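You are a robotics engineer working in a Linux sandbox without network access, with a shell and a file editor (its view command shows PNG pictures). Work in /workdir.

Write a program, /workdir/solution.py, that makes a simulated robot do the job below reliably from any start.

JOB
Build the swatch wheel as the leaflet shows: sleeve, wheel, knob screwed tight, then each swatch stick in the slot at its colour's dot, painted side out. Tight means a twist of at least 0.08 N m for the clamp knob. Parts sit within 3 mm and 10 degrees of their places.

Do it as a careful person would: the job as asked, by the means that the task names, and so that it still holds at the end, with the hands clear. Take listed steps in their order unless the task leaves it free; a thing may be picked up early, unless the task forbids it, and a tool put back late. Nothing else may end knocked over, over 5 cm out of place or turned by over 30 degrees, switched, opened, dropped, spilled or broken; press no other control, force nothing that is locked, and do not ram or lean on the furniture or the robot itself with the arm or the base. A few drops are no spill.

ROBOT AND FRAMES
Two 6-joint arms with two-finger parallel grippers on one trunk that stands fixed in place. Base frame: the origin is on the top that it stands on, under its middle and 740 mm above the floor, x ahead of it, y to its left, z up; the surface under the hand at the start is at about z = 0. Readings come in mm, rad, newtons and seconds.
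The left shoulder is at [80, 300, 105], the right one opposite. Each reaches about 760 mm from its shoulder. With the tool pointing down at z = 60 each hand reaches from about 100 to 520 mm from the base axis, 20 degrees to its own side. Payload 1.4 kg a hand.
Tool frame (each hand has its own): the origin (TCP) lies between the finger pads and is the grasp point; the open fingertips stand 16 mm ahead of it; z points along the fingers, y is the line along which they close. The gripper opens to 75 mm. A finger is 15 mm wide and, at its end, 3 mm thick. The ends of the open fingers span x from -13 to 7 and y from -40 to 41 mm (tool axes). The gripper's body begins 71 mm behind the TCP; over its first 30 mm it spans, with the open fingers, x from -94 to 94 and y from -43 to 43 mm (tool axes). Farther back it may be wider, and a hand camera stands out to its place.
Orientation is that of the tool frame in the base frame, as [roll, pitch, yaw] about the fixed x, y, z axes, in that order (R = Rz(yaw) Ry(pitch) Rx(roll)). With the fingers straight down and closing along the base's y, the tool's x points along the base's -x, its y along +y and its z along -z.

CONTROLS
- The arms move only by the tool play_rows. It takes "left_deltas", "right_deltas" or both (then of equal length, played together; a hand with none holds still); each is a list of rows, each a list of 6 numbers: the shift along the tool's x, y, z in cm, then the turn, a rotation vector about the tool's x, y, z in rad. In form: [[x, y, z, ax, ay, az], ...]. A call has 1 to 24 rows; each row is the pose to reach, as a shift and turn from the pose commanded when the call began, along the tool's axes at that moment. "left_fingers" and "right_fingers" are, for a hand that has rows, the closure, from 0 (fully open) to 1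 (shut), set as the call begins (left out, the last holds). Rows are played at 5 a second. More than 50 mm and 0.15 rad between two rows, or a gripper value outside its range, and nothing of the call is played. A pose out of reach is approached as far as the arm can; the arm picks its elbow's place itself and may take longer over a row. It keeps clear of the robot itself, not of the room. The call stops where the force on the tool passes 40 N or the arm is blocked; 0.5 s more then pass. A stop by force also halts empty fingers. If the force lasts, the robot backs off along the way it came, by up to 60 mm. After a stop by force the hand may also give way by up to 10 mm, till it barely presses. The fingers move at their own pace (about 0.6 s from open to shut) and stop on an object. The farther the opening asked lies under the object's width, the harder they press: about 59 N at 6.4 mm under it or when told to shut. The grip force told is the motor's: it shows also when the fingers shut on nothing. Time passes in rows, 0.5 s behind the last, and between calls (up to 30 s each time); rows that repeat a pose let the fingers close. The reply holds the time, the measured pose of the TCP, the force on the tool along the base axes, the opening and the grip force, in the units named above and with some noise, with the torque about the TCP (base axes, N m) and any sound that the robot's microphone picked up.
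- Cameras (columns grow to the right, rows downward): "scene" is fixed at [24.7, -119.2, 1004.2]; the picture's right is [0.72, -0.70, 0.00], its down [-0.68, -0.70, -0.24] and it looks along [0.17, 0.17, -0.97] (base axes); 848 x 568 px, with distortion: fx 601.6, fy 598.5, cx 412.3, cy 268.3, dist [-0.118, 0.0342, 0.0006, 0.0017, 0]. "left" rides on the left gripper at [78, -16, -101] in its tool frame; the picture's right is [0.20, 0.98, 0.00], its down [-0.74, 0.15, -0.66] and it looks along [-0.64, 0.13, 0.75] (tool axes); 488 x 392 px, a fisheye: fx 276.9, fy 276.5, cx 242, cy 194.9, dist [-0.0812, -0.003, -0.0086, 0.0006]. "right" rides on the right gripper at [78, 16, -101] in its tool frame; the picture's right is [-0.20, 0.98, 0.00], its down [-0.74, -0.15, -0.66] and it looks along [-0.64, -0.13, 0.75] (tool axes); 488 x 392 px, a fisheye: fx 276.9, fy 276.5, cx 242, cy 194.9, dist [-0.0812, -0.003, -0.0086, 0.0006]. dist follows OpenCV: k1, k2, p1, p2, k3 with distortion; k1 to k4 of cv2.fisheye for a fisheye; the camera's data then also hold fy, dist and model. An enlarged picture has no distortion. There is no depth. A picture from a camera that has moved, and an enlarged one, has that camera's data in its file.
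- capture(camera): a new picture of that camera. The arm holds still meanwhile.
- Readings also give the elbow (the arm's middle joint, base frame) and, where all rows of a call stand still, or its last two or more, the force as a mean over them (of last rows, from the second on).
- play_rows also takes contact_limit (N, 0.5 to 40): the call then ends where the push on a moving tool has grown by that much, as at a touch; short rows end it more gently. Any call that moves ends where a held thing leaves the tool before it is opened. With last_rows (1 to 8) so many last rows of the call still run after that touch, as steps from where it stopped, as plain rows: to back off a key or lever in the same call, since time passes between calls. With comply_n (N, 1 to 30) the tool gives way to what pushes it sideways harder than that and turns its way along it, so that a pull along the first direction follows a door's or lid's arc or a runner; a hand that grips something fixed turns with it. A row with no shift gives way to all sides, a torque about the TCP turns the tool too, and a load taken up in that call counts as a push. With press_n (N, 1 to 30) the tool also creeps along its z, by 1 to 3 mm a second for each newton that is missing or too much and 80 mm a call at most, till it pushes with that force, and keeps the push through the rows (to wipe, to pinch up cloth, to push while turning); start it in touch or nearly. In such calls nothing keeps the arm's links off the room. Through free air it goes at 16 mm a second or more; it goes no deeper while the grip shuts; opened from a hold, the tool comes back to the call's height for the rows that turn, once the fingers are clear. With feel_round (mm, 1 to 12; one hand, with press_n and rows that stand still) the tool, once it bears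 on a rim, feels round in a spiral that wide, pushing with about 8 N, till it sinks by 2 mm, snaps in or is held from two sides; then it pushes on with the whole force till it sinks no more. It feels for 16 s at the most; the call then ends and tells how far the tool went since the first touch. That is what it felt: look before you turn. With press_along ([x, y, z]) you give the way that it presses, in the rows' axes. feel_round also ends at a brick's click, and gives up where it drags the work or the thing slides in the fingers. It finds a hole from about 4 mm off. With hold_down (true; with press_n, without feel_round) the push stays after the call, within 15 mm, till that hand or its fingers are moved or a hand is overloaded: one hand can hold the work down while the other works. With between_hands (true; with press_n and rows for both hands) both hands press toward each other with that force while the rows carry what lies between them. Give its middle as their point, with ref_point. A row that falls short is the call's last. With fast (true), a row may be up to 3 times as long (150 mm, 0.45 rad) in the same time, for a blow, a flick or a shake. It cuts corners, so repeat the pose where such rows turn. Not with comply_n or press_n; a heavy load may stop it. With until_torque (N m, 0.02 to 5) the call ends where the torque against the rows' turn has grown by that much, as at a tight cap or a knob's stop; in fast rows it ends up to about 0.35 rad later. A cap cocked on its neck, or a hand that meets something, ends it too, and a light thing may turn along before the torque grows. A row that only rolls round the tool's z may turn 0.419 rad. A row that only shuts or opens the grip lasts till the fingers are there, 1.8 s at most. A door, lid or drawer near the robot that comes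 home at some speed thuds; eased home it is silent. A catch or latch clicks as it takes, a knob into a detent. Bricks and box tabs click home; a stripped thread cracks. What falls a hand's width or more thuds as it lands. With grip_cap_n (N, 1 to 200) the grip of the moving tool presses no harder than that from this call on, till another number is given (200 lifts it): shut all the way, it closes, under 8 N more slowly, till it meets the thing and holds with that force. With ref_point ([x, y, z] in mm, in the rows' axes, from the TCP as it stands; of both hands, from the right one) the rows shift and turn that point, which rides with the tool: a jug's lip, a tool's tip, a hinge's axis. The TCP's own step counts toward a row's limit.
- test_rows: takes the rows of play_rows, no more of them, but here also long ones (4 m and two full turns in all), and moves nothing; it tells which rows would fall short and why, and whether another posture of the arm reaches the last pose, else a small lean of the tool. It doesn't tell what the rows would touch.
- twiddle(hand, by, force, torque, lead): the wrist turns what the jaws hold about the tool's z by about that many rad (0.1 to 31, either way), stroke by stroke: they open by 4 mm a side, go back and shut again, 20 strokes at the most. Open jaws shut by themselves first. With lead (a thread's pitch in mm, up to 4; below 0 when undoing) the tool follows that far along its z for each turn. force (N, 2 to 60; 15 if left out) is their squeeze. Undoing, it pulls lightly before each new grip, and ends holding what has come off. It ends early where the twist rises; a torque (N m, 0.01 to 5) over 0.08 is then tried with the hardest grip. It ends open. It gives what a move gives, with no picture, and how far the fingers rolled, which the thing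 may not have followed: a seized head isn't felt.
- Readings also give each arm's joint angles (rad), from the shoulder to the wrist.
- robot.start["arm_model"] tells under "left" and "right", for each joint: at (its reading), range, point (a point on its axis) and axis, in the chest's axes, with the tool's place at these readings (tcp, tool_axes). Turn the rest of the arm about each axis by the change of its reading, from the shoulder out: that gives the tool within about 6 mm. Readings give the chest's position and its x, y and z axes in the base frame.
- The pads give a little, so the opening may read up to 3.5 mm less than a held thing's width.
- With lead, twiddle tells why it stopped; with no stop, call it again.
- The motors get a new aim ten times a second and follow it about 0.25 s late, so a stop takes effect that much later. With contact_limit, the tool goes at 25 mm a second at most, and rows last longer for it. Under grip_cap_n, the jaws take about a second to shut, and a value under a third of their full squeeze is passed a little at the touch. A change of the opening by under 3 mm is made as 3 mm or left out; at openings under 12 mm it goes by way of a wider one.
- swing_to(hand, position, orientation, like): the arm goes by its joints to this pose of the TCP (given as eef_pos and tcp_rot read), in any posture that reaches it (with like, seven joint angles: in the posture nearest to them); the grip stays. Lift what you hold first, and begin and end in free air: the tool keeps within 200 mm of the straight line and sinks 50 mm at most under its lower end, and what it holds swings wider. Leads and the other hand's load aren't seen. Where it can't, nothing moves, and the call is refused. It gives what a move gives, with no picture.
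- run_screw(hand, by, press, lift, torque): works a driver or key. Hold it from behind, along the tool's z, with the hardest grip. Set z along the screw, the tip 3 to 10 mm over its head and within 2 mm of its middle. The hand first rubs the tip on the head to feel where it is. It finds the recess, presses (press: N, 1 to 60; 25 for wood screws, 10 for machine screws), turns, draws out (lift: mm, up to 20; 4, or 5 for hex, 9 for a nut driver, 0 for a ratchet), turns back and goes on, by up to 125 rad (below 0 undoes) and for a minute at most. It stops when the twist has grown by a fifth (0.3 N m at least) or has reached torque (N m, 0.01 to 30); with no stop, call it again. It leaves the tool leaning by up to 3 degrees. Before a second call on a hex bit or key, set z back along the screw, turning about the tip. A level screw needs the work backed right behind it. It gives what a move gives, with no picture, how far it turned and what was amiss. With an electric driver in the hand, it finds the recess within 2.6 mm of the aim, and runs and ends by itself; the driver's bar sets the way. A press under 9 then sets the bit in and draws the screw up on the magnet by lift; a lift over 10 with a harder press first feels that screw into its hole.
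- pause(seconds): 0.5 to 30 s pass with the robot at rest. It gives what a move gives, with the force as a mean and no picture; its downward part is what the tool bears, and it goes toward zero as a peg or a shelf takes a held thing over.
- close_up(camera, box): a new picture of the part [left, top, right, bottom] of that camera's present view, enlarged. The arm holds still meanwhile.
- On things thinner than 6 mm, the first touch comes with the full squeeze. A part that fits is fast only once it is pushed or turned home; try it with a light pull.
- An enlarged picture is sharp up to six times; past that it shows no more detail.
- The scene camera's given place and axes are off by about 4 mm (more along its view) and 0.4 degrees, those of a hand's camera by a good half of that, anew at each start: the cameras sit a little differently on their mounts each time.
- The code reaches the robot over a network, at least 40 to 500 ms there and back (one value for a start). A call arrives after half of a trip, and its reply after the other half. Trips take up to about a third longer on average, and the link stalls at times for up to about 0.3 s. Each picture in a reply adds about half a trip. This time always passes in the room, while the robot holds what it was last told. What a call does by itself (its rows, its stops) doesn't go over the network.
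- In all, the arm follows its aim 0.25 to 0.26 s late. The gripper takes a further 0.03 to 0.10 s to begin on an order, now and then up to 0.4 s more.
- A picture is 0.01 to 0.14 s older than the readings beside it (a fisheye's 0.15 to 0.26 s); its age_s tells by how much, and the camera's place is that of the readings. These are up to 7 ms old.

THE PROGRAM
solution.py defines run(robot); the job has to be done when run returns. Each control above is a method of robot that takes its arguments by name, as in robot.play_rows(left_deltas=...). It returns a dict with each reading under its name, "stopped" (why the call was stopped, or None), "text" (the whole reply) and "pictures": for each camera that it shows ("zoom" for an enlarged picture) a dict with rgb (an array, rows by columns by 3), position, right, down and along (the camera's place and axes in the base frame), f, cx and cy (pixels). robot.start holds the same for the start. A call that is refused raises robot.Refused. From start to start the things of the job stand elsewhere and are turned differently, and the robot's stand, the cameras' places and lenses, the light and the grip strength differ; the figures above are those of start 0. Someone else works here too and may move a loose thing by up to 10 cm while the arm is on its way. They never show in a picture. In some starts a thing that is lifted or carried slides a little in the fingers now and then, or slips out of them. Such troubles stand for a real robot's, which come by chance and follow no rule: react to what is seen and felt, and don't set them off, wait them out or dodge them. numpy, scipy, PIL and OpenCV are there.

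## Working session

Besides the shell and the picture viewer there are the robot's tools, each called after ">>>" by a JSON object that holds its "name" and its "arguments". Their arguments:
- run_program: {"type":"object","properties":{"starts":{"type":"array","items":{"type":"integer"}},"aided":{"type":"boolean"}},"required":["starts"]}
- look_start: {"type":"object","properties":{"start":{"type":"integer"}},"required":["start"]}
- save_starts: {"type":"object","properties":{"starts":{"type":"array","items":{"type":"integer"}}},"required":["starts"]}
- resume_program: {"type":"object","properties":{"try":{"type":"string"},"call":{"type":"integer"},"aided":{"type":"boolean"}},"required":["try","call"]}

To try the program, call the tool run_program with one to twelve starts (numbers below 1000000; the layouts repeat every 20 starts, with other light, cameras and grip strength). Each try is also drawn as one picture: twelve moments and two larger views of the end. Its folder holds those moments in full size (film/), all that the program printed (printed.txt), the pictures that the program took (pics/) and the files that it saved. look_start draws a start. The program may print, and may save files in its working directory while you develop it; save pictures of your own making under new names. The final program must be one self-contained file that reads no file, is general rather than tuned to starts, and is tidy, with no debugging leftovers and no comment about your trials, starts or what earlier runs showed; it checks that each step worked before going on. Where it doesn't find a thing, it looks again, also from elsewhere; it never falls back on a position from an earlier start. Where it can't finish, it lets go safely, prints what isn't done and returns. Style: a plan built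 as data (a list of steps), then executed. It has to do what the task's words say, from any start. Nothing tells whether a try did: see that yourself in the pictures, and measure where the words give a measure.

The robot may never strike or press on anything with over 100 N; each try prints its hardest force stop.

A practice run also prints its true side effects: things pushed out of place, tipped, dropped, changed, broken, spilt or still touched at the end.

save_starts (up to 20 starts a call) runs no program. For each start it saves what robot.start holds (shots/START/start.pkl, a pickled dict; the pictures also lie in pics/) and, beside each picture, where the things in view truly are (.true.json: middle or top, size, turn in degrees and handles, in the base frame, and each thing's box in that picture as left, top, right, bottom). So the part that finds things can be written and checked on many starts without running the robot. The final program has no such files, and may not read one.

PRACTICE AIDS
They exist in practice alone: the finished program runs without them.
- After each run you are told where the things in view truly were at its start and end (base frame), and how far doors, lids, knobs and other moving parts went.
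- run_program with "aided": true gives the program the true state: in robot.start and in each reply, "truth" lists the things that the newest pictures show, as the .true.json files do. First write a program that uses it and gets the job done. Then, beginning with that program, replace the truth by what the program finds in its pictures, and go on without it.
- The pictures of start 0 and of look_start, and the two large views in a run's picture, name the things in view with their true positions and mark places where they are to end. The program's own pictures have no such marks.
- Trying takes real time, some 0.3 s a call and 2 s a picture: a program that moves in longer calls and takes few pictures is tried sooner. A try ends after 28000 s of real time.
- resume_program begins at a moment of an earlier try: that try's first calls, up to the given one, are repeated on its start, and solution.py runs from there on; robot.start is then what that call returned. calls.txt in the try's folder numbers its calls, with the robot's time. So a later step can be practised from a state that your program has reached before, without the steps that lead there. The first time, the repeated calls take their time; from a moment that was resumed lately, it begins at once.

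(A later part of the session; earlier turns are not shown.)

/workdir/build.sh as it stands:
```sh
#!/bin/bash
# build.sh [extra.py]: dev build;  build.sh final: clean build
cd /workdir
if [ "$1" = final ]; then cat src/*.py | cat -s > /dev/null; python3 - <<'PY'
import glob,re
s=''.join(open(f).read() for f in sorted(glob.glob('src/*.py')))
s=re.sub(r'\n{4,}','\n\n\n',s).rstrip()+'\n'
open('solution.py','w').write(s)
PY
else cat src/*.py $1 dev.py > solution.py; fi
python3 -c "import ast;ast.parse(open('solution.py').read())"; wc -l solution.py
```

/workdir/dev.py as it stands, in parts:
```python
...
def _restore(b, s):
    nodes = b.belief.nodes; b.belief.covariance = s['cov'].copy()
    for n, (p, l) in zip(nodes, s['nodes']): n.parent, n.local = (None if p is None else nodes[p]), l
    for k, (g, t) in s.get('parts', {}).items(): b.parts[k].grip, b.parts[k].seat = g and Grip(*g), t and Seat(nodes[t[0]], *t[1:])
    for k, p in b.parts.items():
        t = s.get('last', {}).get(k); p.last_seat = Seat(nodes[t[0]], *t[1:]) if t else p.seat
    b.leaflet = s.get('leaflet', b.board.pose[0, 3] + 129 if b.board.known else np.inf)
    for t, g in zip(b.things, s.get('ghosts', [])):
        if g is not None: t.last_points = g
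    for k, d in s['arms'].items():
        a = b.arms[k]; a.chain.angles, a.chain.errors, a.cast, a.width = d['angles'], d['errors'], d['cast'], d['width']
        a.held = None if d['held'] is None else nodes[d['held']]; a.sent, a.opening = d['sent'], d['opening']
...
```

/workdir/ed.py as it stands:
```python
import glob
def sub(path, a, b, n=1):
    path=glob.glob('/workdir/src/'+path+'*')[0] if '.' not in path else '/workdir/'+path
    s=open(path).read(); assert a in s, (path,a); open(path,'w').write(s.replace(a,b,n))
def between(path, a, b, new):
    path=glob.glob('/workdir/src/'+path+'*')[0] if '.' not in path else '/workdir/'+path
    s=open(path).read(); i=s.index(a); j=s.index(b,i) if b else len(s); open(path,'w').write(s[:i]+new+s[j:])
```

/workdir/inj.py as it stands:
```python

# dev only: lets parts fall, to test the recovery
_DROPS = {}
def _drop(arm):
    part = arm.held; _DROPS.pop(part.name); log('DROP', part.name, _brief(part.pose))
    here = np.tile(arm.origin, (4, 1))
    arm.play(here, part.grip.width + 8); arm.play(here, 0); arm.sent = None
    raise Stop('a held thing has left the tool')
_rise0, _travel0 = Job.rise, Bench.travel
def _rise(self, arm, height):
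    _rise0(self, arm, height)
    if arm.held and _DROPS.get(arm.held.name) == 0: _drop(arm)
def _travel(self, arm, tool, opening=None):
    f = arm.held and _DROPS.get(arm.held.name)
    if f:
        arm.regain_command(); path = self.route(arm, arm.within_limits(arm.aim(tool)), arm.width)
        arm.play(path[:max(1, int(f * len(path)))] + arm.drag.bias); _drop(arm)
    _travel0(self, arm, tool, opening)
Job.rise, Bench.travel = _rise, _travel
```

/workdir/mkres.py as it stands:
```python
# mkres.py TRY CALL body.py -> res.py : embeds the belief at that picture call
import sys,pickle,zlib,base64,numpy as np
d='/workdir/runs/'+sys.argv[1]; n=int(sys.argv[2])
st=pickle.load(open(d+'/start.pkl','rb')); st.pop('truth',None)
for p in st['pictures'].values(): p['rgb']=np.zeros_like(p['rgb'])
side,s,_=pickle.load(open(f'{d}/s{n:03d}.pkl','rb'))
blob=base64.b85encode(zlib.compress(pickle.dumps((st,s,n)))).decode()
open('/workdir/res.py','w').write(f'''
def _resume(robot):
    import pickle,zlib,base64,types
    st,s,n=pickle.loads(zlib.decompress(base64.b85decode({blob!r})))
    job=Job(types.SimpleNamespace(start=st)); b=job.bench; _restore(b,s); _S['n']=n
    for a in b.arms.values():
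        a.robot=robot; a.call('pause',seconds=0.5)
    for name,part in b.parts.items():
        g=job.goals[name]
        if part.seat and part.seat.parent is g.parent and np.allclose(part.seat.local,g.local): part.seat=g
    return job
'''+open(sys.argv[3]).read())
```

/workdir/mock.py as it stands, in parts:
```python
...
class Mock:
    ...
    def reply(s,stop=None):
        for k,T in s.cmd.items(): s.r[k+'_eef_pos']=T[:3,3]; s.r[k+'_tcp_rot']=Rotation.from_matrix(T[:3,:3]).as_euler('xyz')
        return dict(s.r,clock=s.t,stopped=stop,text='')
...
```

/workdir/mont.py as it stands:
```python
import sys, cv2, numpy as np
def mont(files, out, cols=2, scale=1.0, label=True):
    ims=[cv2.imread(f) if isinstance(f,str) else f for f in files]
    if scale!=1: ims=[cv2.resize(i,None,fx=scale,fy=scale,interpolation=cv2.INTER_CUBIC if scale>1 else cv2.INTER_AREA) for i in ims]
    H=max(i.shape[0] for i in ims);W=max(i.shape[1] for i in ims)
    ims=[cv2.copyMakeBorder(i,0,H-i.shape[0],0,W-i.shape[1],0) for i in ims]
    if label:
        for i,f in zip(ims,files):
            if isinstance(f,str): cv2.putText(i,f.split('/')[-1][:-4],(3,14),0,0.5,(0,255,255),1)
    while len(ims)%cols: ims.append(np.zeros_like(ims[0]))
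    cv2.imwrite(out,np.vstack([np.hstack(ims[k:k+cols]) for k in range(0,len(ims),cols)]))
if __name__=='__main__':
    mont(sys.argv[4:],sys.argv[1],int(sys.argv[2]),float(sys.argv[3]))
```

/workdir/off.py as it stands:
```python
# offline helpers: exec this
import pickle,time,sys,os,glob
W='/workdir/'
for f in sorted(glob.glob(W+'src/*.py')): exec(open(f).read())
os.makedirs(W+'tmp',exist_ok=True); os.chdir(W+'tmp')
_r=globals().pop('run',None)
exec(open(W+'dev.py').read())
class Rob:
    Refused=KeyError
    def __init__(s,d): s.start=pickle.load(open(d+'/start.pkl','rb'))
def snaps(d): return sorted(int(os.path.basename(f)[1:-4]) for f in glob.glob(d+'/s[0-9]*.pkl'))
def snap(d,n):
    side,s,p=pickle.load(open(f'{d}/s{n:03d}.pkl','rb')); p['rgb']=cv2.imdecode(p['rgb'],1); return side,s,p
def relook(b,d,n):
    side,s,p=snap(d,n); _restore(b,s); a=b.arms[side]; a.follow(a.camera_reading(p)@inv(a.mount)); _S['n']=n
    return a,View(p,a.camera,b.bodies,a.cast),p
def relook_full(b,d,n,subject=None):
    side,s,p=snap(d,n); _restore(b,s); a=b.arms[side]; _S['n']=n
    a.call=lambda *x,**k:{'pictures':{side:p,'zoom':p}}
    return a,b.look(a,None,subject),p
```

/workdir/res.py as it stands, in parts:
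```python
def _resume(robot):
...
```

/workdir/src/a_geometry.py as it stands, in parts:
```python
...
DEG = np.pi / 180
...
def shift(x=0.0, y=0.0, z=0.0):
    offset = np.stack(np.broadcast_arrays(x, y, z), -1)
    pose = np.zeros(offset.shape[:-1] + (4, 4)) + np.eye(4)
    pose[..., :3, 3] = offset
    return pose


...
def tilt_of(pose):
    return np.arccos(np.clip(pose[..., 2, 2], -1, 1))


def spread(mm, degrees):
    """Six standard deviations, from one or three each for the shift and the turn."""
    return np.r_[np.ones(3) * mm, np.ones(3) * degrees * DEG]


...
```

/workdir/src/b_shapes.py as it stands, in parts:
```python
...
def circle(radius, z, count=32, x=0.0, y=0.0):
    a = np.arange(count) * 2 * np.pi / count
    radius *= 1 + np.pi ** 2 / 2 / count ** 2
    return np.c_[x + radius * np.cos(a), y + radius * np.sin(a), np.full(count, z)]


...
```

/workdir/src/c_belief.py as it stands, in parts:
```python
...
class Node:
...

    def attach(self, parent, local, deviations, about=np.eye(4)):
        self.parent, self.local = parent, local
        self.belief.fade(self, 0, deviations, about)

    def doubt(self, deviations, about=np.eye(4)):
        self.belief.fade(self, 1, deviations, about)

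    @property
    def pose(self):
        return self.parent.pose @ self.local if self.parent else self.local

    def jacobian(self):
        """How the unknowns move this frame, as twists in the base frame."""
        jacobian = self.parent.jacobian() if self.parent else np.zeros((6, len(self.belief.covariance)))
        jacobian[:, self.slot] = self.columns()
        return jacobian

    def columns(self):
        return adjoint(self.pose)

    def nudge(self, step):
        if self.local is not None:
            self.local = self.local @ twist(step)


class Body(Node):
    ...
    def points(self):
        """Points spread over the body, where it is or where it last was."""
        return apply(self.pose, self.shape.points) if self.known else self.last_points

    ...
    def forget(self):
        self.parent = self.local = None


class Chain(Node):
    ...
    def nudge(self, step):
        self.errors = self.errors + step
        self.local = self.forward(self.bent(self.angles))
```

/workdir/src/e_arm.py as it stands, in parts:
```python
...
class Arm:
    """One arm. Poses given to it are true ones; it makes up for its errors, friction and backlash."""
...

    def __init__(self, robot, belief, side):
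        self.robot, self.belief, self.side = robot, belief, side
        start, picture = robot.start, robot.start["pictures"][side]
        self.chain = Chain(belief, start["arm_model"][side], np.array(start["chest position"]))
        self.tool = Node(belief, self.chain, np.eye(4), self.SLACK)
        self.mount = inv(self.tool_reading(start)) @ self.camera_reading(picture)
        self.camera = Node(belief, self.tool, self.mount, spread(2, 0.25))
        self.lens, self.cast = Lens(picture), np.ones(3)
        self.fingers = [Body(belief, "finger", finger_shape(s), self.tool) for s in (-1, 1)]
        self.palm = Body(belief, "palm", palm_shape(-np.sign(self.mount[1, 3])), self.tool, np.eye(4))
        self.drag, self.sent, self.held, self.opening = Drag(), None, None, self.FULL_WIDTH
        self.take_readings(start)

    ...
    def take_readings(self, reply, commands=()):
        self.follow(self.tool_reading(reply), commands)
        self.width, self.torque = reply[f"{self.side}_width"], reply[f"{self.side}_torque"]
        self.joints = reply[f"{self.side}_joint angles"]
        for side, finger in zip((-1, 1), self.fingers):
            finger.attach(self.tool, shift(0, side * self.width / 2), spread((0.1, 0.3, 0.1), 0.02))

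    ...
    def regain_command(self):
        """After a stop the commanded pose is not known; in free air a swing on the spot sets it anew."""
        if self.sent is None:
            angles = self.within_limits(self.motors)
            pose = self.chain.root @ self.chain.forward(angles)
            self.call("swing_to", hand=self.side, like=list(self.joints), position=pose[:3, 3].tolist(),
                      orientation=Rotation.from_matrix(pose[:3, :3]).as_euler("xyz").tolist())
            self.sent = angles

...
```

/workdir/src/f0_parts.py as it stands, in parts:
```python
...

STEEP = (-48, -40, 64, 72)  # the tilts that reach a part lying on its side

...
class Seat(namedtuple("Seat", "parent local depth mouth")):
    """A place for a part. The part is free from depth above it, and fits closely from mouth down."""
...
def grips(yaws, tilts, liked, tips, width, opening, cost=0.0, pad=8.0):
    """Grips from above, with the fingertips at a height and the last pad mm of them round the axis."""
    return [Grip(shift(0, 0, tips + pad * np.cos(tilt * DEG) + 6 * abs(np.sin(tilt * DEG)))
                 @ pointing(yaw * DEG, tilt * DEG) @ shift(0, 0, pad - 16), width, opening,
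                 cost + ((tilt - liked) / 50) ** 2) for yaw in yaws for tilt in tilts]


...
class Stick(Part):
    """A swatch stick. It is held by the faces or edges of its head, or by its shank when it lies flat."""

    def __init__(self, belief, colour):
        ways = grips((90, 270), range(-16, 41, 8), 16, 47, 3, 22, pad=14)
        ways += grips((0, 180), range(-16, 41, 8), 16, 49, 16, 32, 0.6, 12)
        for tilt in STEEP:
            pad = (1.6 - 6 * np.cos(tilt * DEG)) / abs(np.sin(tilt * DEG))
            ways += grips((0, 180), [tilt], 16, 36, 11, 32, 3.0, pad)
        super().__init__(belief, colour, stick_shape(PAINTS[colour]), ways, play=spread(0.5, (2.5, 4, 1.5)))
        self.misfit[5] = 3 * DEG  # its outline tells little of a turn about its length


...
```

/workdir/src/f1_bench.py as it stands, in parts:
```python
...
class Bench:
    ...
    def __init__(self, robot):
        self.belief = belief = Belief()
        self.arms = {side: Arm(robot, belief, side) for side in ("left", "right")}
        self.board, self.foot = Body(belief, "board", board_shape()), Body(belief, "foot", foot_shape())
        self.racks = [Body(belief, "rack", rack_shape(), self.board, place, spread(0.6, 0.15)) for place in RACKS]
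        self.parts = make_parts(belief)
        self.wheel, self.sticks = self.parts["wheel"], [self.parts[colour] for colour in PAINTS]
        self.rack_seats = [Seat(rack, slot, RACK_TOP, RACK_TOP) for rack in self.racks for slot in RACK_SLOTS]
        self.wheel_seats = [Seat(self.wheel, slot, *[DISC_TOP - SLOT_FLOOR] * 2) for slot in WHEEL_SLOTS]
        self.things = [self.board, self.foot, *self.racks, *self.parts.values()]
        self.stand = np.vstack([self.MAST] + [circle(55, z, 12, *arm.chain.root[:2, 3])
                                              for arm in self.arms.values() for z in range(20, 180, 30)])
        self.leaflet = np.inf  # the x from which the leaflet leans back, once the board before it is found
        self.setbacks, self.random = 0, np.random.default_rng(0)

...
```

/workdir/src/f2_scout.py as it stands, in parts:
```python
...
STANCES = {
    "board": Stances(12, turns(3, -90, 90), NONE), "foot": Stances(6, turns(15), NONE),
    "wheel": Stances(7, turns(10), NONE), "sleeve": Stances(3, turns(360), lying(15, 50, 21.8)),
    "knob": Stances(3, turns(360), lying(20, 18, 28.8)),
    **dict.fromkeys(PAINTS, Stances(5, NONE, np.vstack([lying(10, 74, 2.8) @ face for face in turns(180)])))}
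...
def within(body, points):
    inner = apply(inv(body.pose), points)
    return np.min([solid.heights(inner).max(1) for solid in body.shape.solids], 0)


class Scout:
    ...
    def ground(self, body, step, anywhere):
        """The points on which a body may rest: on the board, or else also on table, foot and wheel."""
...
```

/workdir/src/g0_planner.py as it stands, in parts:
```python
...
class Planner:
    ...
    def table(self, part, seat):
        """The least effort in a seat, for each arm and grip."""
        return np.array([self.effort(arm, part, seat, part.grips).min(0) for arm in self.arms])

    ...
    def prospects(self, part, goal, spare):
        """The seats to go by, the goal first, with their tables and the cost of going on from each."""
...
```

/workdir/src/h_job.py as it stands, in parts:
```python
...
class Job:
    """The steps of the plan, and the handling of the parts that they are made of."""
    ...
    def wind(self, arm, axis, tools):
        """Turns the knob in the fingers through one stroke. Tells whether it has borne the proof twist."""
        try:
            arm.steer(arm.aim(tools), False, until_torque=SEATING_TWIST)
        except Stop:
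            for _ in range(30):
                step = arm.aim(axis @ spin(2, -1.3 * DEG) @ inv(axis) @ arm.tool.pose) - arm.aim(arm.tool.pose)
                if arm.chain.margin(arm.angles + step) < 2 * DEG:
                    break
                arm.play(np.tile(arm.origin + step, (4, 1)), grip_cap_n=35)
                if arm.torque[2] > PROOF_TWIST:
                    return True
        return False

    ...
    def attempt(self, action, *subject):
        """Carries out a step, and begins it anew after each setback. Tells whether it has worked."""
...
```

```bash
cd /workdir && cat inj.py > tmp/body2.py && cat >> tmp/body2.py <<'E'
def run(robot):
    job=_resume(robot); job.tight=True
    _DROPS.update(pink=0, purple=0.5, white=0)
    for name in ('pink','purple','white'):
        if not job.attempt(Job.fit, name): job.attempt(Job.empty_hands)
    job.attempt(Job.withdraw)
E
python3 mkres.py 018_start30 182 tmp/body2.py && ./build.sh res.py
```

```text
1989 solution.py
```

>>> {"name": "resume_program", "arguments": {"try": "018_start30", "call": 182, "aided": true}}

```text
start 30: the program ran to its end; ended at 652 s after 148 calls; force stops 0; side effects: none; picture: runs/020_start30/film.png
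truly, at the start (base frame, mm): spacer sleeve middle [342.0, -96.0, 33.0], turned 0.0 degrees; slotted wheel middle [365.0, 235.0, 25.0], turned -70.0 degrees; red swatch stick middle [227.0, 152.0, 45.0], turned -90.0 degrees; orange swatch stick middle [227.0, -160.0, 45.0], turned -90.0 degrees; yellow swatch stick middle [227.0, 288.0, 45.0], turned -90.0 degrees; green swatch stick middle [227.0, -228.0, 45.0], turned -90.0 degrees; teal swatch stick middle [227.0, 220.0, 45.0], turned -90.0 degrees; purple swatch stick middle [227.0, -262.0, 45.0], turned -90.0 degrees; pink swatch stick middle [227.0, 322.0, 45.0], turned -90.0 degrees; brown swatch stick middle [227.0, -194.0, 45.0], turned -90.0 degrees; black swatch stick middle [227.0, 254.0, 45.0], turned -90.0 degrees; grey swatch stick middle [227.0, 186.0, 45.0], turned -90.0 degrees; clamp knob middle [360.0, -205.0, 17.0], turned -90.0 degrees; green parts board middle [330.0, 30.0, 10.0], turned -90.0 degrees; swatch wheel foot middle [295.0, 30.0, 63.0], turned -90.0 degrees; swatch wheel leaflet middle [605.0, 71.0, 133.0], turned -87.0 degrees
truly, at the end (base frame, mm): spacer sleeve middle [295.0, 30.0, 47.0], turned -30.0 degrees; slotted wheel middle [295.0, 30.0, 89.0], turned -90.0 degrees; red swatch stick middle [228.0, 152.0, 45.0], turned -90.0 degrees; orange swatch stick middle [228.0, -160.0, 45.0], turned -90.0 degrees; yellow swatch stick middle [228.0, 288.0, 45.0], turned -90.0 degrees; green swatch stick middle [228.0, -228.0, 45.0], turned -90.0 degrees; teal swatch stick middle [228.0, 220.0, 45.0], turned -90.0 degrees; blue swatch stick middle [228.0, -92.0, 45.0], turned -90.0 degrees; purple swatch stick middle [338.0, 142.0, 10.0], turned 88.0 degrees; pink swatch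 stick middle [346.0, 60.0, 112.0], turned 120.0 degrees; brown swatch stick middle [228.0, -194.0, 45.0], turned -90.0 degrees; black swatch stick middle [228.0, 254.0, 45.0], turned -90.0 degrees; white swatch stick middle [263.0, 84.0, 112.0], turned -149.0 degrees; grey swatch stick middle [228.0, 186.0, 45.0], turned -90.0 degrees; clamp knob middle [295.0, 30.0, 114.0], turned -89.0 degrees; swatch wheel foot middle [295.0, 30.0, 63.0], turned -90.0 degrees
fit pink: a held thing has left the tool
fit purple: a held thing has left the tool
fit purple: the purple does not show in the hand
fit purple: the purple does not show in the hand
fit purple: the purple is not where it was
fit purple: no grip on the purple leads to its place
fit purple: no grip on the purple leads to its place
fit purple: no grip on the purple leads to its place
fit purple: no grip on the purple leads to its place
fit white: a held thing has left the tool
```

```bash
cd /workdir && grep -vE "ok (rack|foot|wheel|finger)" runs/020_start30/log.txt | cut -c1-165 | awk '$1>=186 && $1<=300' | grep -vE "play_ [0-9]+ .*off" | head -150
```

```text
186 l PIC [175, 0, 384, 208]
186    ok pink n105 s0.72 x5 [0.3 -0.2 -0.1 -4.7 -4.9 0.4]
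187 l play_ 8 [225.1 314.8 73.2 179.8 16.1 -90.2] w 22.4 F [-0.9 0.4 0.0] 
188 l PIC [149, 0, 409, 260]
188    ok pink n104 s0.84 x3 [0.2 -0.2 -0.5 -0.2 -0.6 2.3]
189 l play_ 4 [225.9 314.9 73.0 179.8 16.1 -90.1] w 2.4 F [-0.7 0.5 0.1] T [0.02, 0.01, -0.02] G 52.1 
190 l play_ 4 [225.7 314.9 86.9 -179.8 16.1 -90.0] w 2.4 F [-0.6 -0.5 -0.7] 
191 l play_ 3 [225.1 315.0 104.8 179.5 16.1 -90.2] w 2.4 F [-0.5 0.2 -1.3] 
191 DROP pink [224.6 321.4 41.3 -4.8 -0.5 180.0]
192 l play_ 4 [225.2 314.8 104.8 179.5 16.1 -90.2] w 11.3 F [-1.7 1.1 -1.3] 
193 l play_ 4 [225.3 314.8 104.9 179.6 16.1 -90.0] w 0.0 F [-1.2 -0.2 -0.1] 
193 SETBACK a held thing has left the tool
194 l play_ 4 [225.4 314.9 105.0 179.6 16.1 -90.0] w 21.9 F [-1.8 1.0 -1.2] 
195 l play_ 6 [227.3 315.1 144.3 179.3 16.1 -90.0] w 21.9 F [-2.4 0.3 -1.6] 
196 l swing 0 [227.3 315.1 144.3 179.3 16.1 -90.0] w 21.9 F [0.4 -0.3 0.3] 
197 r swing 0 [266.8 -357.7 235.8 -179.8 25.3 164.8] w 55.9 F [0.0 0.3 0.0] 
198 l play_ 14 [192.5 317.3 149.8 179.4 9.6 -179.6] w 75.1 F [0.9 0.6 1.1] 
199 l PIC 
199    ok pink n119 s0.98 x0 [-0.2 -0.0 -0.4 0.2 -0.0 1.1]
199 PLAN grip pink left open 22 q [7.0 -23.0 120.0 82.0 -14.0 -82.0] tilt 16 0.0s
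200 l play_ 14 [225.1 319.5 107.7 -179.9 15.6 -90.1] w 22.4 F [1.0 -0.6 0.6] 
201 l PIC [172, 0, 382, 210]
201    ok pink n104 s0.71 x5 [0.8 -0.3 -0.4 0.1 -0.3 5.5]
202 l play_ 7 [225.9 320.0 73.4 179.9 16.0 -89.6] w 22.4 F [-0.1 0.0 0.8] 
203 l PIC [151, 0, 414, 262]
203    FAIL pink n112 s0.58 x20 [0.9 -0.4 -0.2 -0.0 -1.3 9.0]
204 l play_ 2 [225.8 320.7 73.7 -180.0 16.0 -89.8] w 22.4 F [0.2 0.1 -0.8] 
205 l play_ 4 [225.9 320.7 74.0 -179.9 16.0 -89.8] w 2.4 F [0.4 1.2 -0.7] T [0.01, -0.01, -0.01] G 51.7 
206 l play_ 4 [225.8 321.0 87.6 -179.5 16.1 -89.7] w 2.4 F [0.3 0.3 -1.0] 
207 l play_ 3 [226.9 321.2 106.1 -179.8 16.0 -89.8] w 2.4 F [-1.1 0.2 -1.7] 
207 PLAN seat wheel goal [348.5 60.6 76.2 -0.2 0.1 30.2] q [-38.0 17.0 67.0 81.0 8.0 22.0] 0.0s
209 r play_ 15 [338.4 -118.2 232.5 179.5 41.3 -91.6] w 74.8 F [-0.3 -0.7 -0.4] 
210 l PIC [48, 0, 277, 228]
210    ok pink n92 s0.76 x2 [0.8 -1.1 0.1 -1.1 -0.3 1.6]
211 r PIC [198, 10, 360, 172]
211    ok pink n72 s0.95 x2 [-0.4 0.8 0.4 0.5 0.1 -0.4]
214 l PIC [50, 0, 289, 239]
214    ok pink n89 s0.81 x4 [-0.0 -0.0 -0.3 -0.4 0.8 1.0]
215 r PIC [201, 8, 359, 166]
215    ok pink n72 s0.92 x1 [-0.1 0.3 0.0 -0.1 -0.1 0.1]
218 l play_ 4 [347.6 60.5 139.0 179.9 15.4 120.0] w 22.4 F [1.1 -1.0 -0.2] 
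219 l play_ 6 [347.0 60.8 178.1 179.9 15.8 119.9] w 22.4 F [-2.1 2.1 -2.0] 
220 l PIC [65, 0, 288, 223]
220    ok pink n106 s0.84 x2 [0.2 0.1 0.2 -0.4 -2.8 4.1]
221 r PIC [201, 1, 359, 159]
221    ok pink n105 s0.96 x3 [0.1 0.9 -0.4 0.8 0.2 4.6]
221 released pink [0.2 0.5 -0.1 0.4 -2.7 1.6] wheelspin 0.2 T[346, 61, 112]/121/3 T[295, 30, 89]/-89/0 T[295, 30, 114]/-89/0
221 ===== fit purple
221 PLAN grip purple right open 22 q [20.0 -16.0 116.0 90.0 21.0 111.0] tilt 24 0.0s
222 l play_ 12 [268.6 353.4 236.9 -179.8 24.6 -166.1] w 22.4 F [0.4 0.0 2.8] 
223 r play_ 14 [252.2 -180.9 171.8 169.5 1.5 178.9] w 22.4 F [2.5 1.7 0.1] 
224 r play_ 13 [230.3 -260.4 106.8 180.0 23.4 89.9] w 22.4 F [1.1 1.2 1.1] 
225 r PIC [78, 0, 304, 226]
225    ok purple n104 s0.73 x3 [1.1 -0.1 -0.1 -0.3 -5.2 -2.1]
226 r play_ 7 [226.0 -262.7 73.2 -179.9 24.1 90.1] w 22.4 F [-0.2 0.0 0.6] 
227 r PIC [50, 0, 337, 286]
227    ok purple n104 s0.90 x1 [-0.3 -0.2 0.1 -0.1 -0.1 0.5]
228 r play_ 4 [225.8 -263.4 72.7 -179.8 24.3 90.1] w 2.4 F [0.4 0.9 -0.1] T [0.04, -0.02, -0.01] G 52.3 
229 r play_ 4 [226.5 -263.0 87.6 -180.0 24.2 90.0] w 2.4 F [-0.5 0.5 -1.5] 
230 r play_ 3 [226.8 -264.0 105.3 -179.8 24.2 89.9] w 2.4 F [0.0 0.0 -1.4] 
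230 PLAN seat wheel goal [356.7 30.1 76.2 -0.1 0.1 0.7] q [44.0 31.0 48.0 85.0 -19.0 -44.0] 0.0s
231 r play_ 14 [270.4 -151.3 215.9 176.2 11.3 171.1] w 2.4 F [-1.3 -1.5 -1.5] 
231 DROP purple [257.8 -145.5 154.6 -13.1 3.7 -98.2]
232 r play_ 4 [270.2 -151.0 215.9 176.1 11.2 171.1] w 11.3 F [-1.1 -0.7 -0.5]  heard: thud
233 r play_ 4 [271.5 -148.8 216.4 176.1 11.3 171.4] w 0.0 F [-0.9 -1.6 -1.6] 
233 SETBACK a held thing has left the tool
234 l swing 0 [268.1 353.1 236.0 -179.7 24.5 -165.9] w 22.4 F [-0.3 -1.5 -2.0] 
235 r play_ 4 [271.4 -148.6 216.4 176.0 11.3 171.4] w 21.9 F [-0.4 -0.7 -0.5] 
236 r play_ 6 [305.5 -127.9 259.6 169.5 18.5 169.9] w 21.9 F [-2.3 -1.2 -3.7] 
237 r swing 0 [305.8 -127.7 260.1 169.4 18.6 169.9] w 21.9 F [1.4 1.0 2.3] 
238 r play_ 7 [179.3 -162.2 191.6 179.4 18.0 -166.0] w 74.8 F [1.5 0.6 3.0] 
239 r PIC 
239    FAIL purple n119 s0.15 x1 [-0.3 0.1 0.2 -1.6 1.9 -0.6]
239       search purple 685440 score 0.40 [195.0 83.0 1.4 -90.0 90.0 0.0] 5.3s
239    FAIL purple n126 s0.71 x13 [4.1 -8.9 0.5 -5.7 -5.3 23.8]
240 r play_ 7 [217.2 -220.2 189.4 -179.6 17.9 -120.3] w 74.8 F [0.6 0.7 1.7] 
241 r PIC 
241    FAIL purple n118 s0.74 x22 [-1.9 0.1 -0.2 -3.6 17.3 1.6]
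241       search purple 685944 score 0.37 [195.0 53.0 1.4 -90.0 90.0 0.0] 5.5s
241    FAIL purple n127 s0.51 x0 [0.3 -2.2 9.3 -1.5 0.5 0.9]
242 r play_ 11 [264.3 -352.2 231.7 179.9 24.1 166.1] w 74.8 F [0.9 -0.1 0.7] 
243 l play_ 13 [219.5 -70.0 191.2 -179.5 18.2 120.0] w 74.5 F [-2.2 5.0 -3.2] 
244 l PIC 
244    FAIL purple n55 s0.53 x1 [-0.3 -0.3 0.4 -0.8 -1.4 -0.0]
244       search purple 686736 score 0.49 [266.7 -156.2 9.6 40.0 90.0 0.0] 3.5s
244    ok purple n127 s0.98 x0 [0.6 -1.7 -0.1 -0.7 -0.5 -1.3]
244 PLAN grip purple right open 32 q [7.0 27.0 91.0 83.0 -19.0 43.0] tilt 26 0.4s
245 l play_ 13 [266.8 354.1 239.6 180.0 25.3 -164.7] w 74.5 F [-0.2 -0.5 1.5] 
246 r play_ 9 [304.1 -191.4 61.3 -179.4 -24.5 140.7] w 31.6 F [-2.3 -0.9 0.9] 
247 r PIC [147, 41, 344, 238]
247    ok purple n127 s0.91 x1 [-3.9 1.1 -1.4 0.2 0.7 0.2]
248 r play_ 7 [301.8 -186.1 28.2 -178.8 -25.9 139.9] w 31.6 F [1.0 -0.9 2.0] 
249 r PIC [115, 30, 360, 275]
249    ok purple n127 s0.91 x2 [-1.6 -0.4 1.1 -0.0 -0.0 -1.6]
250 r play_ 2 [302.8 -187.8 27.9 -178.8 -25.8 139.3] w 31.6 F [-2.4 0.2 0.0] 
251 r play_ 4 [302.7 -187.8 28.0 -178.8 -25.8 139.3] w 13.8 F [-0.8 0.6 -0.4] T [-0.02, 0.02, 0.0] G 52.1 
252 r play_ 4 [303.3 -187.7 48.5 -178.5 -26.0 139.2] w 13.5 F [0.6 0.5 -1.4] 
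252 PLAN seat wheel SPARE [241.4 -2.8 76.3 0.0 0.1 30.7] q [74.0 -20.0 127.0 18.0 37.0 22.0] 0.3s
254 l play_ 11 [312.7 179.8 194.3 -179.3 31.6 140.6] w 74.5 F [-0.1 0.8 0.3] stopped in row 9 (right hand): the held thing left the tool; the commanded pose is now t
254 SETBACK the left arm: stopped in row 9 (right hand): the held thing left the tool; the commanded pose is now the measu
255 l swing 0 [312.7 179.8 194.3 -179.3 31.6 140.6] w 74.5 F [0.6 0.4 -0.6] 
256 l play_ 9 [270.6 353.9 231.0 -179.7 24.6 -165.9] w 74.5 F [-0.2 -1.4 -2.1] 
256 NOWATCHER
257 r PIC [110, 0, 349, 239]
257    FAIL purple n89 s0.20 x1 [2.3 0.5 0.0 0.8 -1.3 -1.2]
257    FAIL purple n90 s0.19 x21 [43.3 8.9 12.5 9.1 -34.8 3.3]
257 SETBACK the purple does not show in the hand
258 l swing 0 [270.5 354.3 231.1 -179.7 24.6 -165.8] w 74.5 F [-0.1 0.3 0.3] 
260 r swing 0 [229.4 -11.7 190.9 178.1 64.3 -151.0] w 0.0 F [-0.2 0.7 1.3] off [-0.1 -1.0 65.8 0.9 0.1 -0.1] 
260 PLAN seat wheel SPARE [241.4 -2.6 76.3 -0.0 0.1 30.7] q [74.0 -20.0 127.0 18.0 37.0 22.0] 0.5s
262 l play_ 15 [237.2 115.9 224.4 -179.5 33.1 91.4] w 74.5 F [0.9 0.7 -0.2] 
262 SETBACK the purple does not show in the hand
263 l swing 0 [237.5 115.5 224.6 -179.6 33.2 91.3] w 74.5 F [-0.7 0.5 0.2] 
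264 r play_ 4 [229.9 -11.9 155.6 178.7 64.5 -150.8] w 32.1 F [0.3 0.1 1.1] 
265 r play_ 6 [230.3 -12.2 189.8 179.2 64.5 -150.0] w 32.1 F [-0.5 -1.3 -3.0] 
266 r swing 0 [230.3 -12.2 189.8 179.2 64.5 -150.0] w 32.1 F [-0.4 0.1 0.5] 
267 l play_ 15 [272.5 353.5 235.7 -179.7 25.2 -166.2] w 74.5 F [1.2 -0.1 0.4] 
268 r play_ 8 [174.8 -63.6 188.6 179.9 18.5 -135.4] w 74.8 F [-1.9 -1.2 -1.9] 
269 r PIC 
269    FAIL purple n103 s0.36 x3 [0.2 -0.5 -0.1 2.3 -0.3 -2.9]
269       search purple 685368 score 0.40 [195.0 337.0 1.4 90.0 90.0 0.0] 3.5s
269    FAIL purple n125 s0.60 x2 [-4.0 -2.5 8.5 -0.2 6.3 -7.7]
270 r play_ 7 [239.2 -76.1 133.2 179.9 25.4 -90.6] w 74.8 F [-0.2 0.9 0.8] 
271 r PIC 
271    FAIL purple n105 s0.20 x2 [0.6 0.2 -0.5 1.9 -1.2 -0.4]
271       search purple 655704 score 0.37 [367.0 370.0 1.4 -180.0 90.0 0.0] 4.4s
271    ok purple n115 s0.83 x1 [-3.0 15.3 -5.0 11.8 4.2 5.0]
271 PLAN grip purple left open 32 q [29.0 -17.0 140.0 19.0 32.0 31.0] tilt 47 0.3s
272 r play_ 15 [269.3 -352.9 230.1 179.8 24.5 166.3] w 74.8 F [-0.7 1.1 -2.2] 
273 l play_ 6 [322.0 366.7 46.4 -174.4 45.5 172.5] w 32.1 F [1.0 0.9 1.4] 
274 l PIC [143, 0, 373, 229]
274    FAIL purple n125 s0.09 x0 [-0.4 0.9 -0.2 -1.9 -0.4 0.1]
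274 SETBACK the purple is not where it was
275 l swing 0 [322.5 367.0 47.2 -174.6 45.7 172.4] w 32.1 F [0.4 -0.3 -0.6] 
276 r swing 0 [269.2 -353.6 230.3 179.8 24.6 166.2] w 74.8 F [-0.4 0.0 -0.4] 
277 l play_ 5 [279.0 342.7 139.1 -180.0 18.4 165.0] w 74.5 F [-2.3 -0.1 -1.9] 
278 l PIC 
278    FAIL purple n0 s0.00 x0 [0.0 0.0 0.0 0.0 0.0 0.0]
278       search purple 685584 score 0.32 [376.4 133.6 9.6 -170.0 90.0 0.0] 3.7s
278    ok purple n127 s0.97 x0 [-1.5 -4.1 4.3 -5.6 1.1 2.5]
278 SETBACK no grip on the purple leads to its place
279 l swing 0 [279.5 342.5 139.9 -179.8 18.4 165.2] w 74.5 F [-0.2 0.4 -0.6] 
280 r swing 0 [269.3 -353.8 230.3 179.8 24.6 166.1] w 74.8 F [1.0 -0.2 0.8] 
280 SETBACK no grip on the purple leads to its place
281 l swing 0 [279.5 342.5 139.9 -179.8 18.4 165.2] w 74.5 F [-0.4 -0.4 0.2] 
282 r swing 0 [269.3 -353.8 230.3 179.8 24.6 166.1] w 74.8 F [-0.3 0.4 0.5] 
282 SETBACK no grip on the purple leads to its place
283 l swing 0 [279.5 342.5 139.9 -179.8 18.4 165.2] w 74.5 F [-0.4 0.5 -0.5] 
284 r swing 0 [269.3 -353.8 230.3 179.8 24.6 166.1] w 74.8 F [-0.2 -0.1 0.6] 
284 SETBACK no grip on the purple leads to its place
```

```bash
cd /workdir && for d in runs/0{09,10,11,12,13,14,15,16,17,18}_*; do [ -f $d/log.txt ] && echo "$(basename $d) rel=$(grep -c 'released' $d/log.txt) left=$(grep -c 'SETBACK.*left the tool' $d/log.txt) moved=$(grep MOVED $d/log.txt | awk '{print $3}' | tr '\n' ',')"; done | column -c 200; grep -n "PLAN grip purple right open 32" -A0 runs/020_start30/log.txt; python3 mont.py tmp/a.png 3 0.55 runs/020_start30/v{239,241,244,249,271,278}.jpg
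```

```text
141:244 PLAN grip purple right open 32 q [7.0 27.0 91.0 83.0 -19.0 43.0] tilt 26 0.4sbash: column: command not found
```

View /workdir/tmp/a.png

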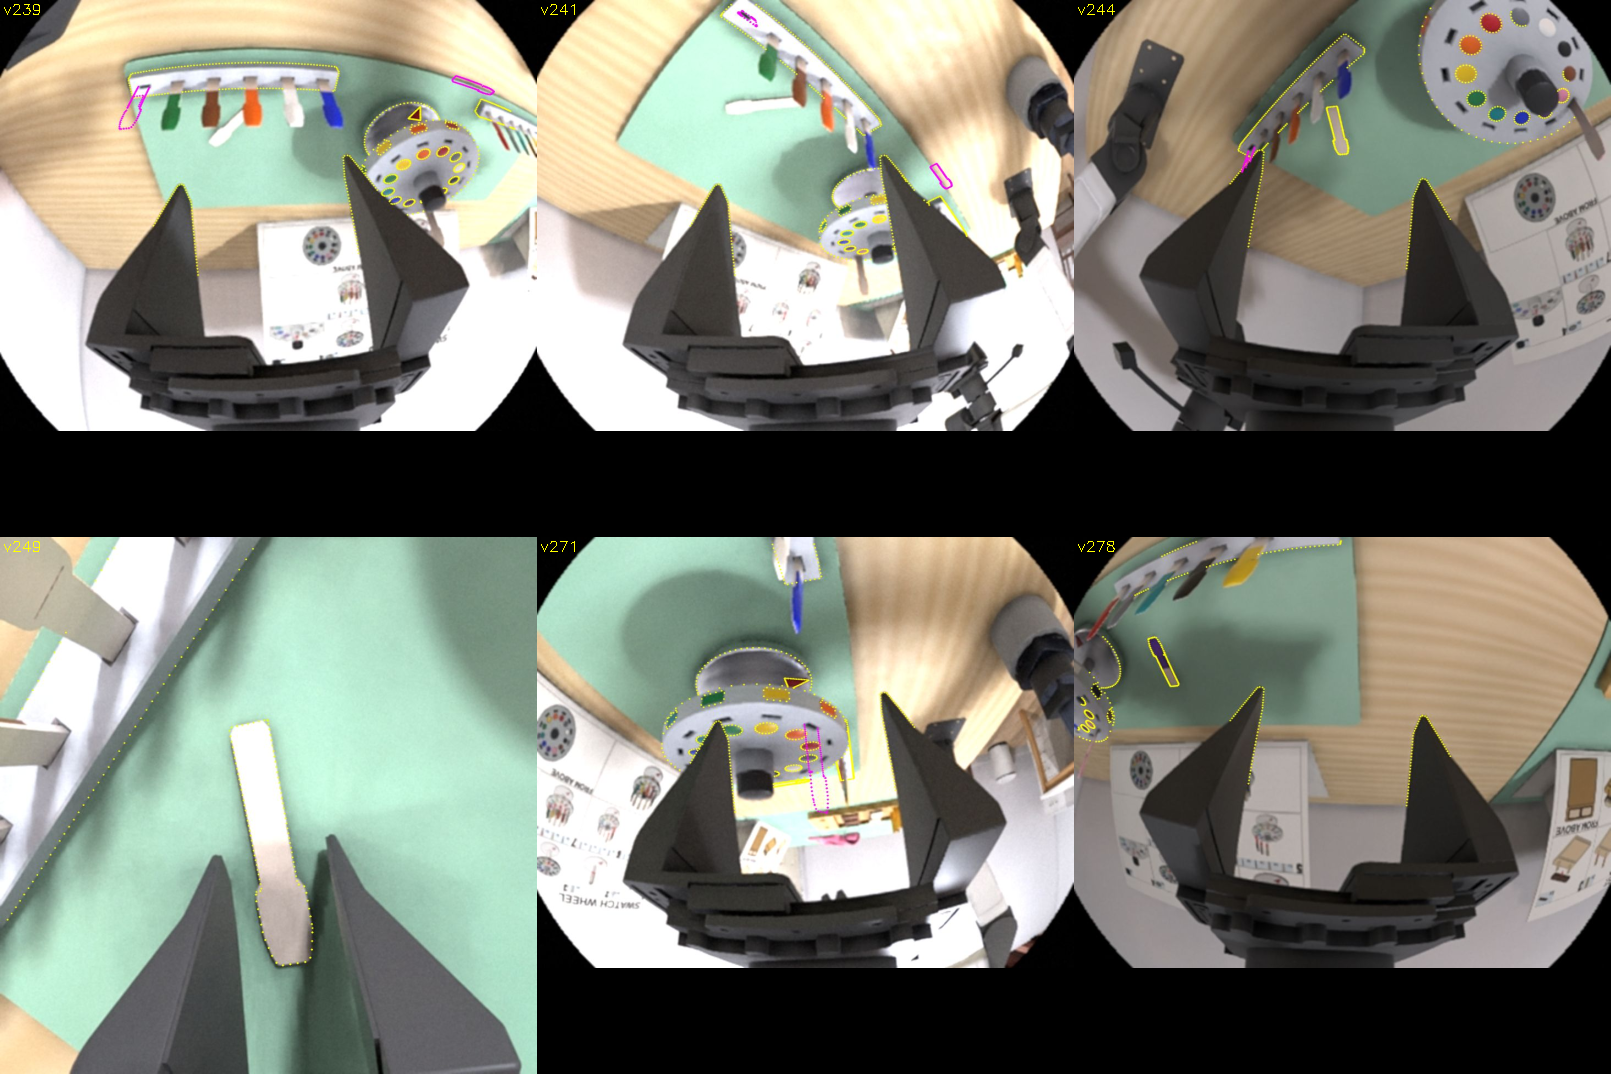

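```bash
cd /workdir && for d in runs/0{08,09,10,11,12,13,14,15,16,17,18}_*; do [ -f $d/log.txt ] && echo -n "$(basename $d | sed s/_start/:/) r$(grep -c 'released' $d/log.txt) L$(grep -c 'SETBACK.*left the tool' $d/log.txt) $(grep MOVED $d/log.txt | awk '{print $3}' | tr '\n' ',') | "; done
```

```text
008:12 r0 L0  | 008:5 r0 L0  | 009:12 r0 L0  | 009:5 r0 L0  | 010:12 r0 L0  | 010:5 r0 L0  | 011:5 r0 L0  | 012:5 r6 L0  | 013:0 r11 L0  | 013:1 r11 L0  | 013:2 r4 L0  | 013:3 r10 L0  | 013:4 r2 L0  | 013:6 r1 L0  | 013:7 r2 L0  | 013:9 r7 L0  | 014:0 r0 L0  | 015:0 r3 L0  | 015:4 r3 L0  | 015:6 r3 L0  | 015:7 r0 L0  | 015:9 r3 L0  | 016:0 r0 L0  | 017:22 r18 L0 pink,teal,grey,yellow,brown, | 017:25 r2 L0  | 017:27 r5 L0 pink, | 017:28 r19 L0 pink,black,yellow, | 017:30 r14 L0 knob,knob,pink,teal,teal,sleeve,wheel,red,orange,yellow,teal,blue,purple,pink,brown,black,white,grey,knob,foot,sleeve,wheel,red,orange,yellow,teal,blue,purple,pink,brown,black,white,grey,knob,foot,board, | 017:31 r17 L0  | 017:32 r5 L0 sleeve,wheel,red,orange,green,teal,blue,pink,brown,black,white,grey,knob,foot,sleeve,wheel,red,orange,yellow,green,teal,blue,pink,brown,black,white,grey,knob,foot, | 017:33 r18 L0 sleeve,wheel,red,orange,green,teal,blue,pink,brown,white,grey,knob,foot,sleeve,wheel,red,orange,green,teal,blue,pink,brown,white,grey,knob,foot,pink,teal,teal,yellow,orange, | 017:34 r18 L0 blue,yellow, | 017:35 r18 L2 grey,white,grey, | 017:36 r14 L1 knob,knob,teal,sleeve,wheel,red,orange,yellow,teal,blue,purple,pink,brown,black,white,grey,knob,foot,orange,grey,red,red,red,pink, | 017:37 r17 L0 teal,white,teal,black, | 018:25 r18 L0 purple, | 018:27 r18 L0 pink, | 018:30 r18 L0 pink, | 018:32 r16 L0 teal,teal,teal,grey,green,yellow, | 018:36 r18 L0 blue,blue,purple,blue,purple, | 018:37 r19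 L0 blue,blue,blue, | 
```

```bash
cd /workdir && grep -B9 -A3 "SETBACK.*left the tool" runs/017_start36/log.txt | cut -c1-200; grep -B3 -A1 "MOVED knob" runs/017_start36/log.txt | head -14 | cut -c1-170; grep -h "MOVED" runs/018_*/log.txt | cut -c1-120
```

```text
484 MOVED purple [354.0 27.0 112.0] [352.0 149.0 112.0] 86.0 3
484 MOVED pink [348.0 57.0 112.0] [349.0 181.0 112.0] 116.0 2
484 MOVED brown [328.0 80.0 112.0] [379.0 -4.0 10.0] -148.0 90
484 MOVED black [298.0 92.0 112.0] [194.0 211.0 8.0] -141.0 82
484 MOVED white [268.0 83.0 112.0] [169.0 167.0 3.0] 166.0 90
484 MOVED grey [240.0 66.0 112.0] [175.0 85.0 7.0] -16.0 97
484 MOVED knob [295.0 30.0 114.0] [291.0 154.0 114.0] -31.0 0
484 MOVED foot [295.0 30.0 63.0] [291.0 154.0 63.0] -96.0 0
484 l play_ 21 [230.9 -1.6 246.8 -179.9 26.8 158.6] w 0.0 F [1.7 -2.2 0.4] stopped in row 16 (left hand): the held thing left the tool; the commanded pose is now the measured one heard: thud, thud, th
484 SETBACK the left arm: stopped in row 16 (left hand): the held thing left the tool; the commanded pose is now the measured one
485 MOVED orange [188.0 61.0 12.0] [189.0 59.0 9.0] 129.0 79
485 MOVED grey [175.0 85.0 7.0] [174.0 83.0 2.0] -17.0 90
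485 l play_ 4 [230.8 -1.5 246.5 -180.0 26.8 158.6] w 22.1 F [0.3 0.1 0.6] 
 77 ===== knob
 77 PLAN grip knob right open 56 q [17.0 6.0 107.0 49.0 -1.0 2.0] tilt 16 0.3s
 78 l play_ 10 [270.3 355.0 242.4 -180.0 25.2 -164.5] w 60.4 F [1.7 -0.8 3.2] 
 79 MOVED knob [360.0 -205.0 17.0] [369.0 -218.0 17.0] -89.0 0
 79 r play_ 14 [353.4 -206.8 69.5 179.5 17.2 -165.4] w 55.9 F [0.1 -0.4 1.5] 
 80 r PIC [130, 7, 341, 217]
 80    ok knob n42 s0.86 x0 [1.3 -0.5 -0.2 0.1 -0.2 -0.0]
 81 MOVED knob [370.0 -221.0 17.0] [395.0 -256.0 17.0] -83.0 0
 81 r play_ 9 [353.9 -208.2 30.4 -180.0 16.5 -164.8] w 55.9 F [0.5 -0.4 0.5] 
--
484 MOVED black [298.0 92.0 112.0] [194.0 211.0 8.0] -141.0 82
484 MOVED white [268.0 83.0 112.0] [169.0 167.0 3.0] 166.0 90
484 MOVED grey [240.0 66.0 112.0] [175.0 85.0 7.0] -16.0 97
484 MOVED knob [295.0 30.0 114.0] [291.0 154.0 114.0] -31.0 0
558 MOVED purple [358.0 28.0 112.0] [354.0 28.0 112.0] 88.0 5
239 MOVED pink [348.0 61.0 112.0] [352.0 62.0 112.0] 120.0 5
222 MOVED pink [348.0 61.0 112.0] [351.0 63.0 111.0] 121.0 6
597 MOVED teal [327.0 -24.0 112.0] [324.0 -21.0 113.0] 30.0 6
598 MOVED teal [324.0 -21.0 113.0] [327.0 -25.0 112.0] 30.0 0
622 MOVED teal [327.0 -24.0 112.0] [324.0 -22.0 113.0] 29.0 6
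622 MOVED grey [242.0 61.0 112.0] [240.0 64.0 111.0] -121.0 6
757 MOVED green [295.0 -34.0 111.0] [295.0 -30.0 112.0] 0.0 5
781 MOVED yellow [262.0 -24.0 112.0] [264.0 -21.0 112.0] -31.0 4
354 MOVED blue [349.0 -4.0 111.0] [345.0 -2.0 112.0] 58.0 5
378 MOVED blue [345.0 -1.0 113.0] [348.0 -3.0 112.0] 58.0 0
378 MOVED purple [354.0 28.0 113.0] [358.0 28.0 112.0] 88.0 0
403 MOVED blue [348.0 -3.0 112.0] [345.0 -1.0 113.0] 58.0 5
403 MOVED purple [358.0 28.0 112.0] [354.0 28.0 112.0] 88.0 6
351 MOVED blue [349.0 -3.0 111.0] [346.0 0.0 112.0] 59.0 5
362 MOVED blue [346.0 0.0 112.0] [349.0 -3.0 112.0] 59.0 1
376 MOVED blue [350.0 -2.0 111.0] [347.0 0.0 112.0] 60.0 3
```

```bash
cd /workdir && cp -r src bak/src_020 && python3 - <<'E'
from ed import *
# widths of both hands are kept up to date by every reply
sub('e_','''    def __init__(self, robot, belief, side):
        self.robot, self.belief, self.side = robot, belief, side
''','''    def __init__(self, robot, belief, side, readings):
        self.robot, self.belief, self.side, self.readings = robot, belief, side, readings
''')
sub('e_','''    @property
    def bodies(self):''','''    @property
    def width(self):
        return self.readings[f"{self.side}_width"]

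    @property
    def bodies(self):''')
sub('e_','''        self.width, self.torque = reply[f"{self.side}_width"], reply[f"{self.side}_torque"]
        self.joints = reply[f"{self.side}_joint angles"]
''','''        self.readings.update(reply)
''')
sub('e_','''like=list(self.joints), position=pose[:3, 3].tolist(),
''','''position=pose[:3, 3].tolist(),
                      like=list(self.readings[f"{self.side}_joint angles"]),
''')
sub('h_','''arm.torque[2]''','''arm.readings[f"{arm.side}_torque"][2]''')
sub('f1','''        self.arms = {side: Arm(robot, belief, side) for side in ("left", "right")}
''','''        readings = {}  # the newest ones, whichever arm's call has brought them
        self.arms = {side: Arm(robot, belief, side, readings) for side in ("left", "right")}
''')
sub('dev.py','''a.chain.angles, a.chain.errors, a.cast, a.width = d['angles']''','''a.chain.angles, a.chain.errors, a.cast, a.readings[k + '_width'] = d['angles']''')
# grips
sub('f0','''STEEP = (-48, -40, 64, 72)  # the tilts that reach a part lying on its side''','''STEEP = (-90, -70, -56, -48, 62, 70, 78, 90)  # the tilts that reach a part lying on its side''')
sub('f0','''It is held by the faces or edges of its head, or by its shank when it lies flat.''','''It is held by the faces of its head, or by the edges of its shank when it lies flat.''')
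sub('f0','''        ways += grips((0, 180), range(-16, 41, 8), 16, 49, 16, 32, 0.6, 12)
''','')
sub('f0','''[tilt], 16, 36, 11, 32, 3.0, pad)''','''[tilt], tilt, 24, 11, 32, 3.0, pad)''')
E
grep -n "torque\|joints" src/*.py | cut -c1-140; grep -n "width" mock.py | head
cat > tmp/cover.py <<'E'
exec(open('/workdir/off.py').read())
import collections
d='/workdir/runs/018_start30'; job=Job(Rob(d)); b=job.bench
n=int(sys.argv[1]); name=sys.argv[2]
n=max(k for k in snaps(d) if k<=n)
_restore(b,snap(d,n)[1])
for a in b.arms.values(): a.chain.nudge(0)
p=b.parts[name]; goal=job.goals[name]; pl=job.planner
p.forget(); p.last_seat=None
pts=job.scout.ground(p,20,True); rng=np.random.default_rng(0)
pts=pts[(pts[:,2]<12)&(pts[:,0]<450)&(pts[:,0]>170)&(np.abs(pts[:,1]-30)<330)]
p.attach(None,shift(900,0,0),spread(1,1))
t=time.time(); seats,tables,values=pl.prospects(p,goal,True); on=(tables+values[:,None,None]).min(0); print(time.time()-t)
for g,o in zip(p.grips,on.T):
    if g.cost>1.9: print(round(180-np.degrees(tilt_of(g.pose))), np.sign(g.pose[2,0]), o)
res=collections.Counter(); rows=[]
for k in range(300):
    T=shift(*pts[rng.integers(len(pts))])@STANCES[name].tumbled[rng.integers(len(STANCES[name].tumbled))]
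    p.attach(None,T,spread(1,1))
    if min(within(o,p.points).min() for o in b.things[1:] if o is not p and o.known)<0: continue
    e=pl.table(p,Seat(p,np.eye(4),0.,0.))
    r='direct' if np.isfinite((e+on).min()) else 'relay' if np.isfinite(e.min()) else 'none'
    res[r]+=1; rows.append((r,*p.points.mean(0)[:2],np.degrees(np.arctan2(-T[1,2],-T[0,2]))))
print(res)
im=np.full((760,420,3),255,np.uint8)
for x,y,_ in np.vstack([o.points for o in b.things[1:] if o is not p and o.known]): cv2.circle(im,(int(x-100),int(410-y)),1,(150,150,150),-1)
for r,x,y,a in rows:
    c={'direct':(0,160,0),'relay':(255,0,0),'none':(0,0,255)}[r]; u=np.array([np.cos(a*DEG),-np.sin(a*DEG)])*14; m=np.array([x-100,410-y])
    cv2.arrowedLine(im,tuple((m-u).astype(int)),tuple((m+u).astype(int)),c,1,cv2.LINE_AA,0,0.3)
cv2.imwrite(f'/workdir/tmp/cover_{name}.png',im)
E
python3 tmp/cover.py 330 grey
```

```text
src/c_belief.py:93:    """The six joints of an arm. Its unknowns are the errors of their readings."""
src/c_belief.py:153:        torque = 0
src/c_belief.py:154:        for mass, centre, joints in zip(self.MASSES, centres, (2, 3, 4, 6)):
src/c_belief.py:156:            torque = torque + moment * (np.arange(6) < joints)
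src/c_belief.py:157:        return self.FLEX * torque
src/e_arm.py:20:        """Takes in the gaps left by joints that have turned in these senses (1, -1, or 0 for none)."""
src/e_arm.py:31:    SLACK = spread(0.7, 0.15)  # what the model of the joints leaves unexplained
src/e_arm.py:151:        """Opens or shuts the fingers with the arm's joints eased."""
src/e_arm.py:156:        """Takes the links through these angles. In free air it learns the drag on the joints."""
src/e_arm.py:177:        """Nears a pose with only those joints that gain more at a point of the tool than they scatter."""
src/h_job.py:206:            arm.steer(arm.aim(tools), False, until_torque=SEATING_TWIST)
src/h_job.py:213:                if arm.readings[f"{arm.side}_torque"][2] > PROOF_TWIST:
24:        width=75*(1-k[side+'_fingers'])
25:        if width<1: width=_S['width']
26:        s.r[side+'_width']=width; s.r[side+'_torque']=[0,0,.3*(s.turned>8)]
45:    r=_cg(self,part,goal); _S['width']=r[2].width-.5; return r
0.2937283515930176
90 1.0 [inf inf]
90 1.0 [inf inf]
70 1.0 [6.46 9.75]
70 1.0 [6.14 6.96]
56 1.0 [6.3  9.32]
56 1.0 [5.98 6.53]
48 1.0 [6.29 7.6 ]
48 1.0 [5.97 6.54]
62 -1.0 [5.85 5.77]
62 -1.0 [3.38 5.79]
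70 -1.0 [5.89 5.77]
70 -1.0 [3.42 5.8 ]
78 -1.0 [6.06 5.81]
78 -1.0 [3.65 5.87]
90 -1.0 [ inf 6.33]
90 -1.0 [ inf 6.45]
Counter({'direct': 143, 'none': 87, 'relay': 23})
```

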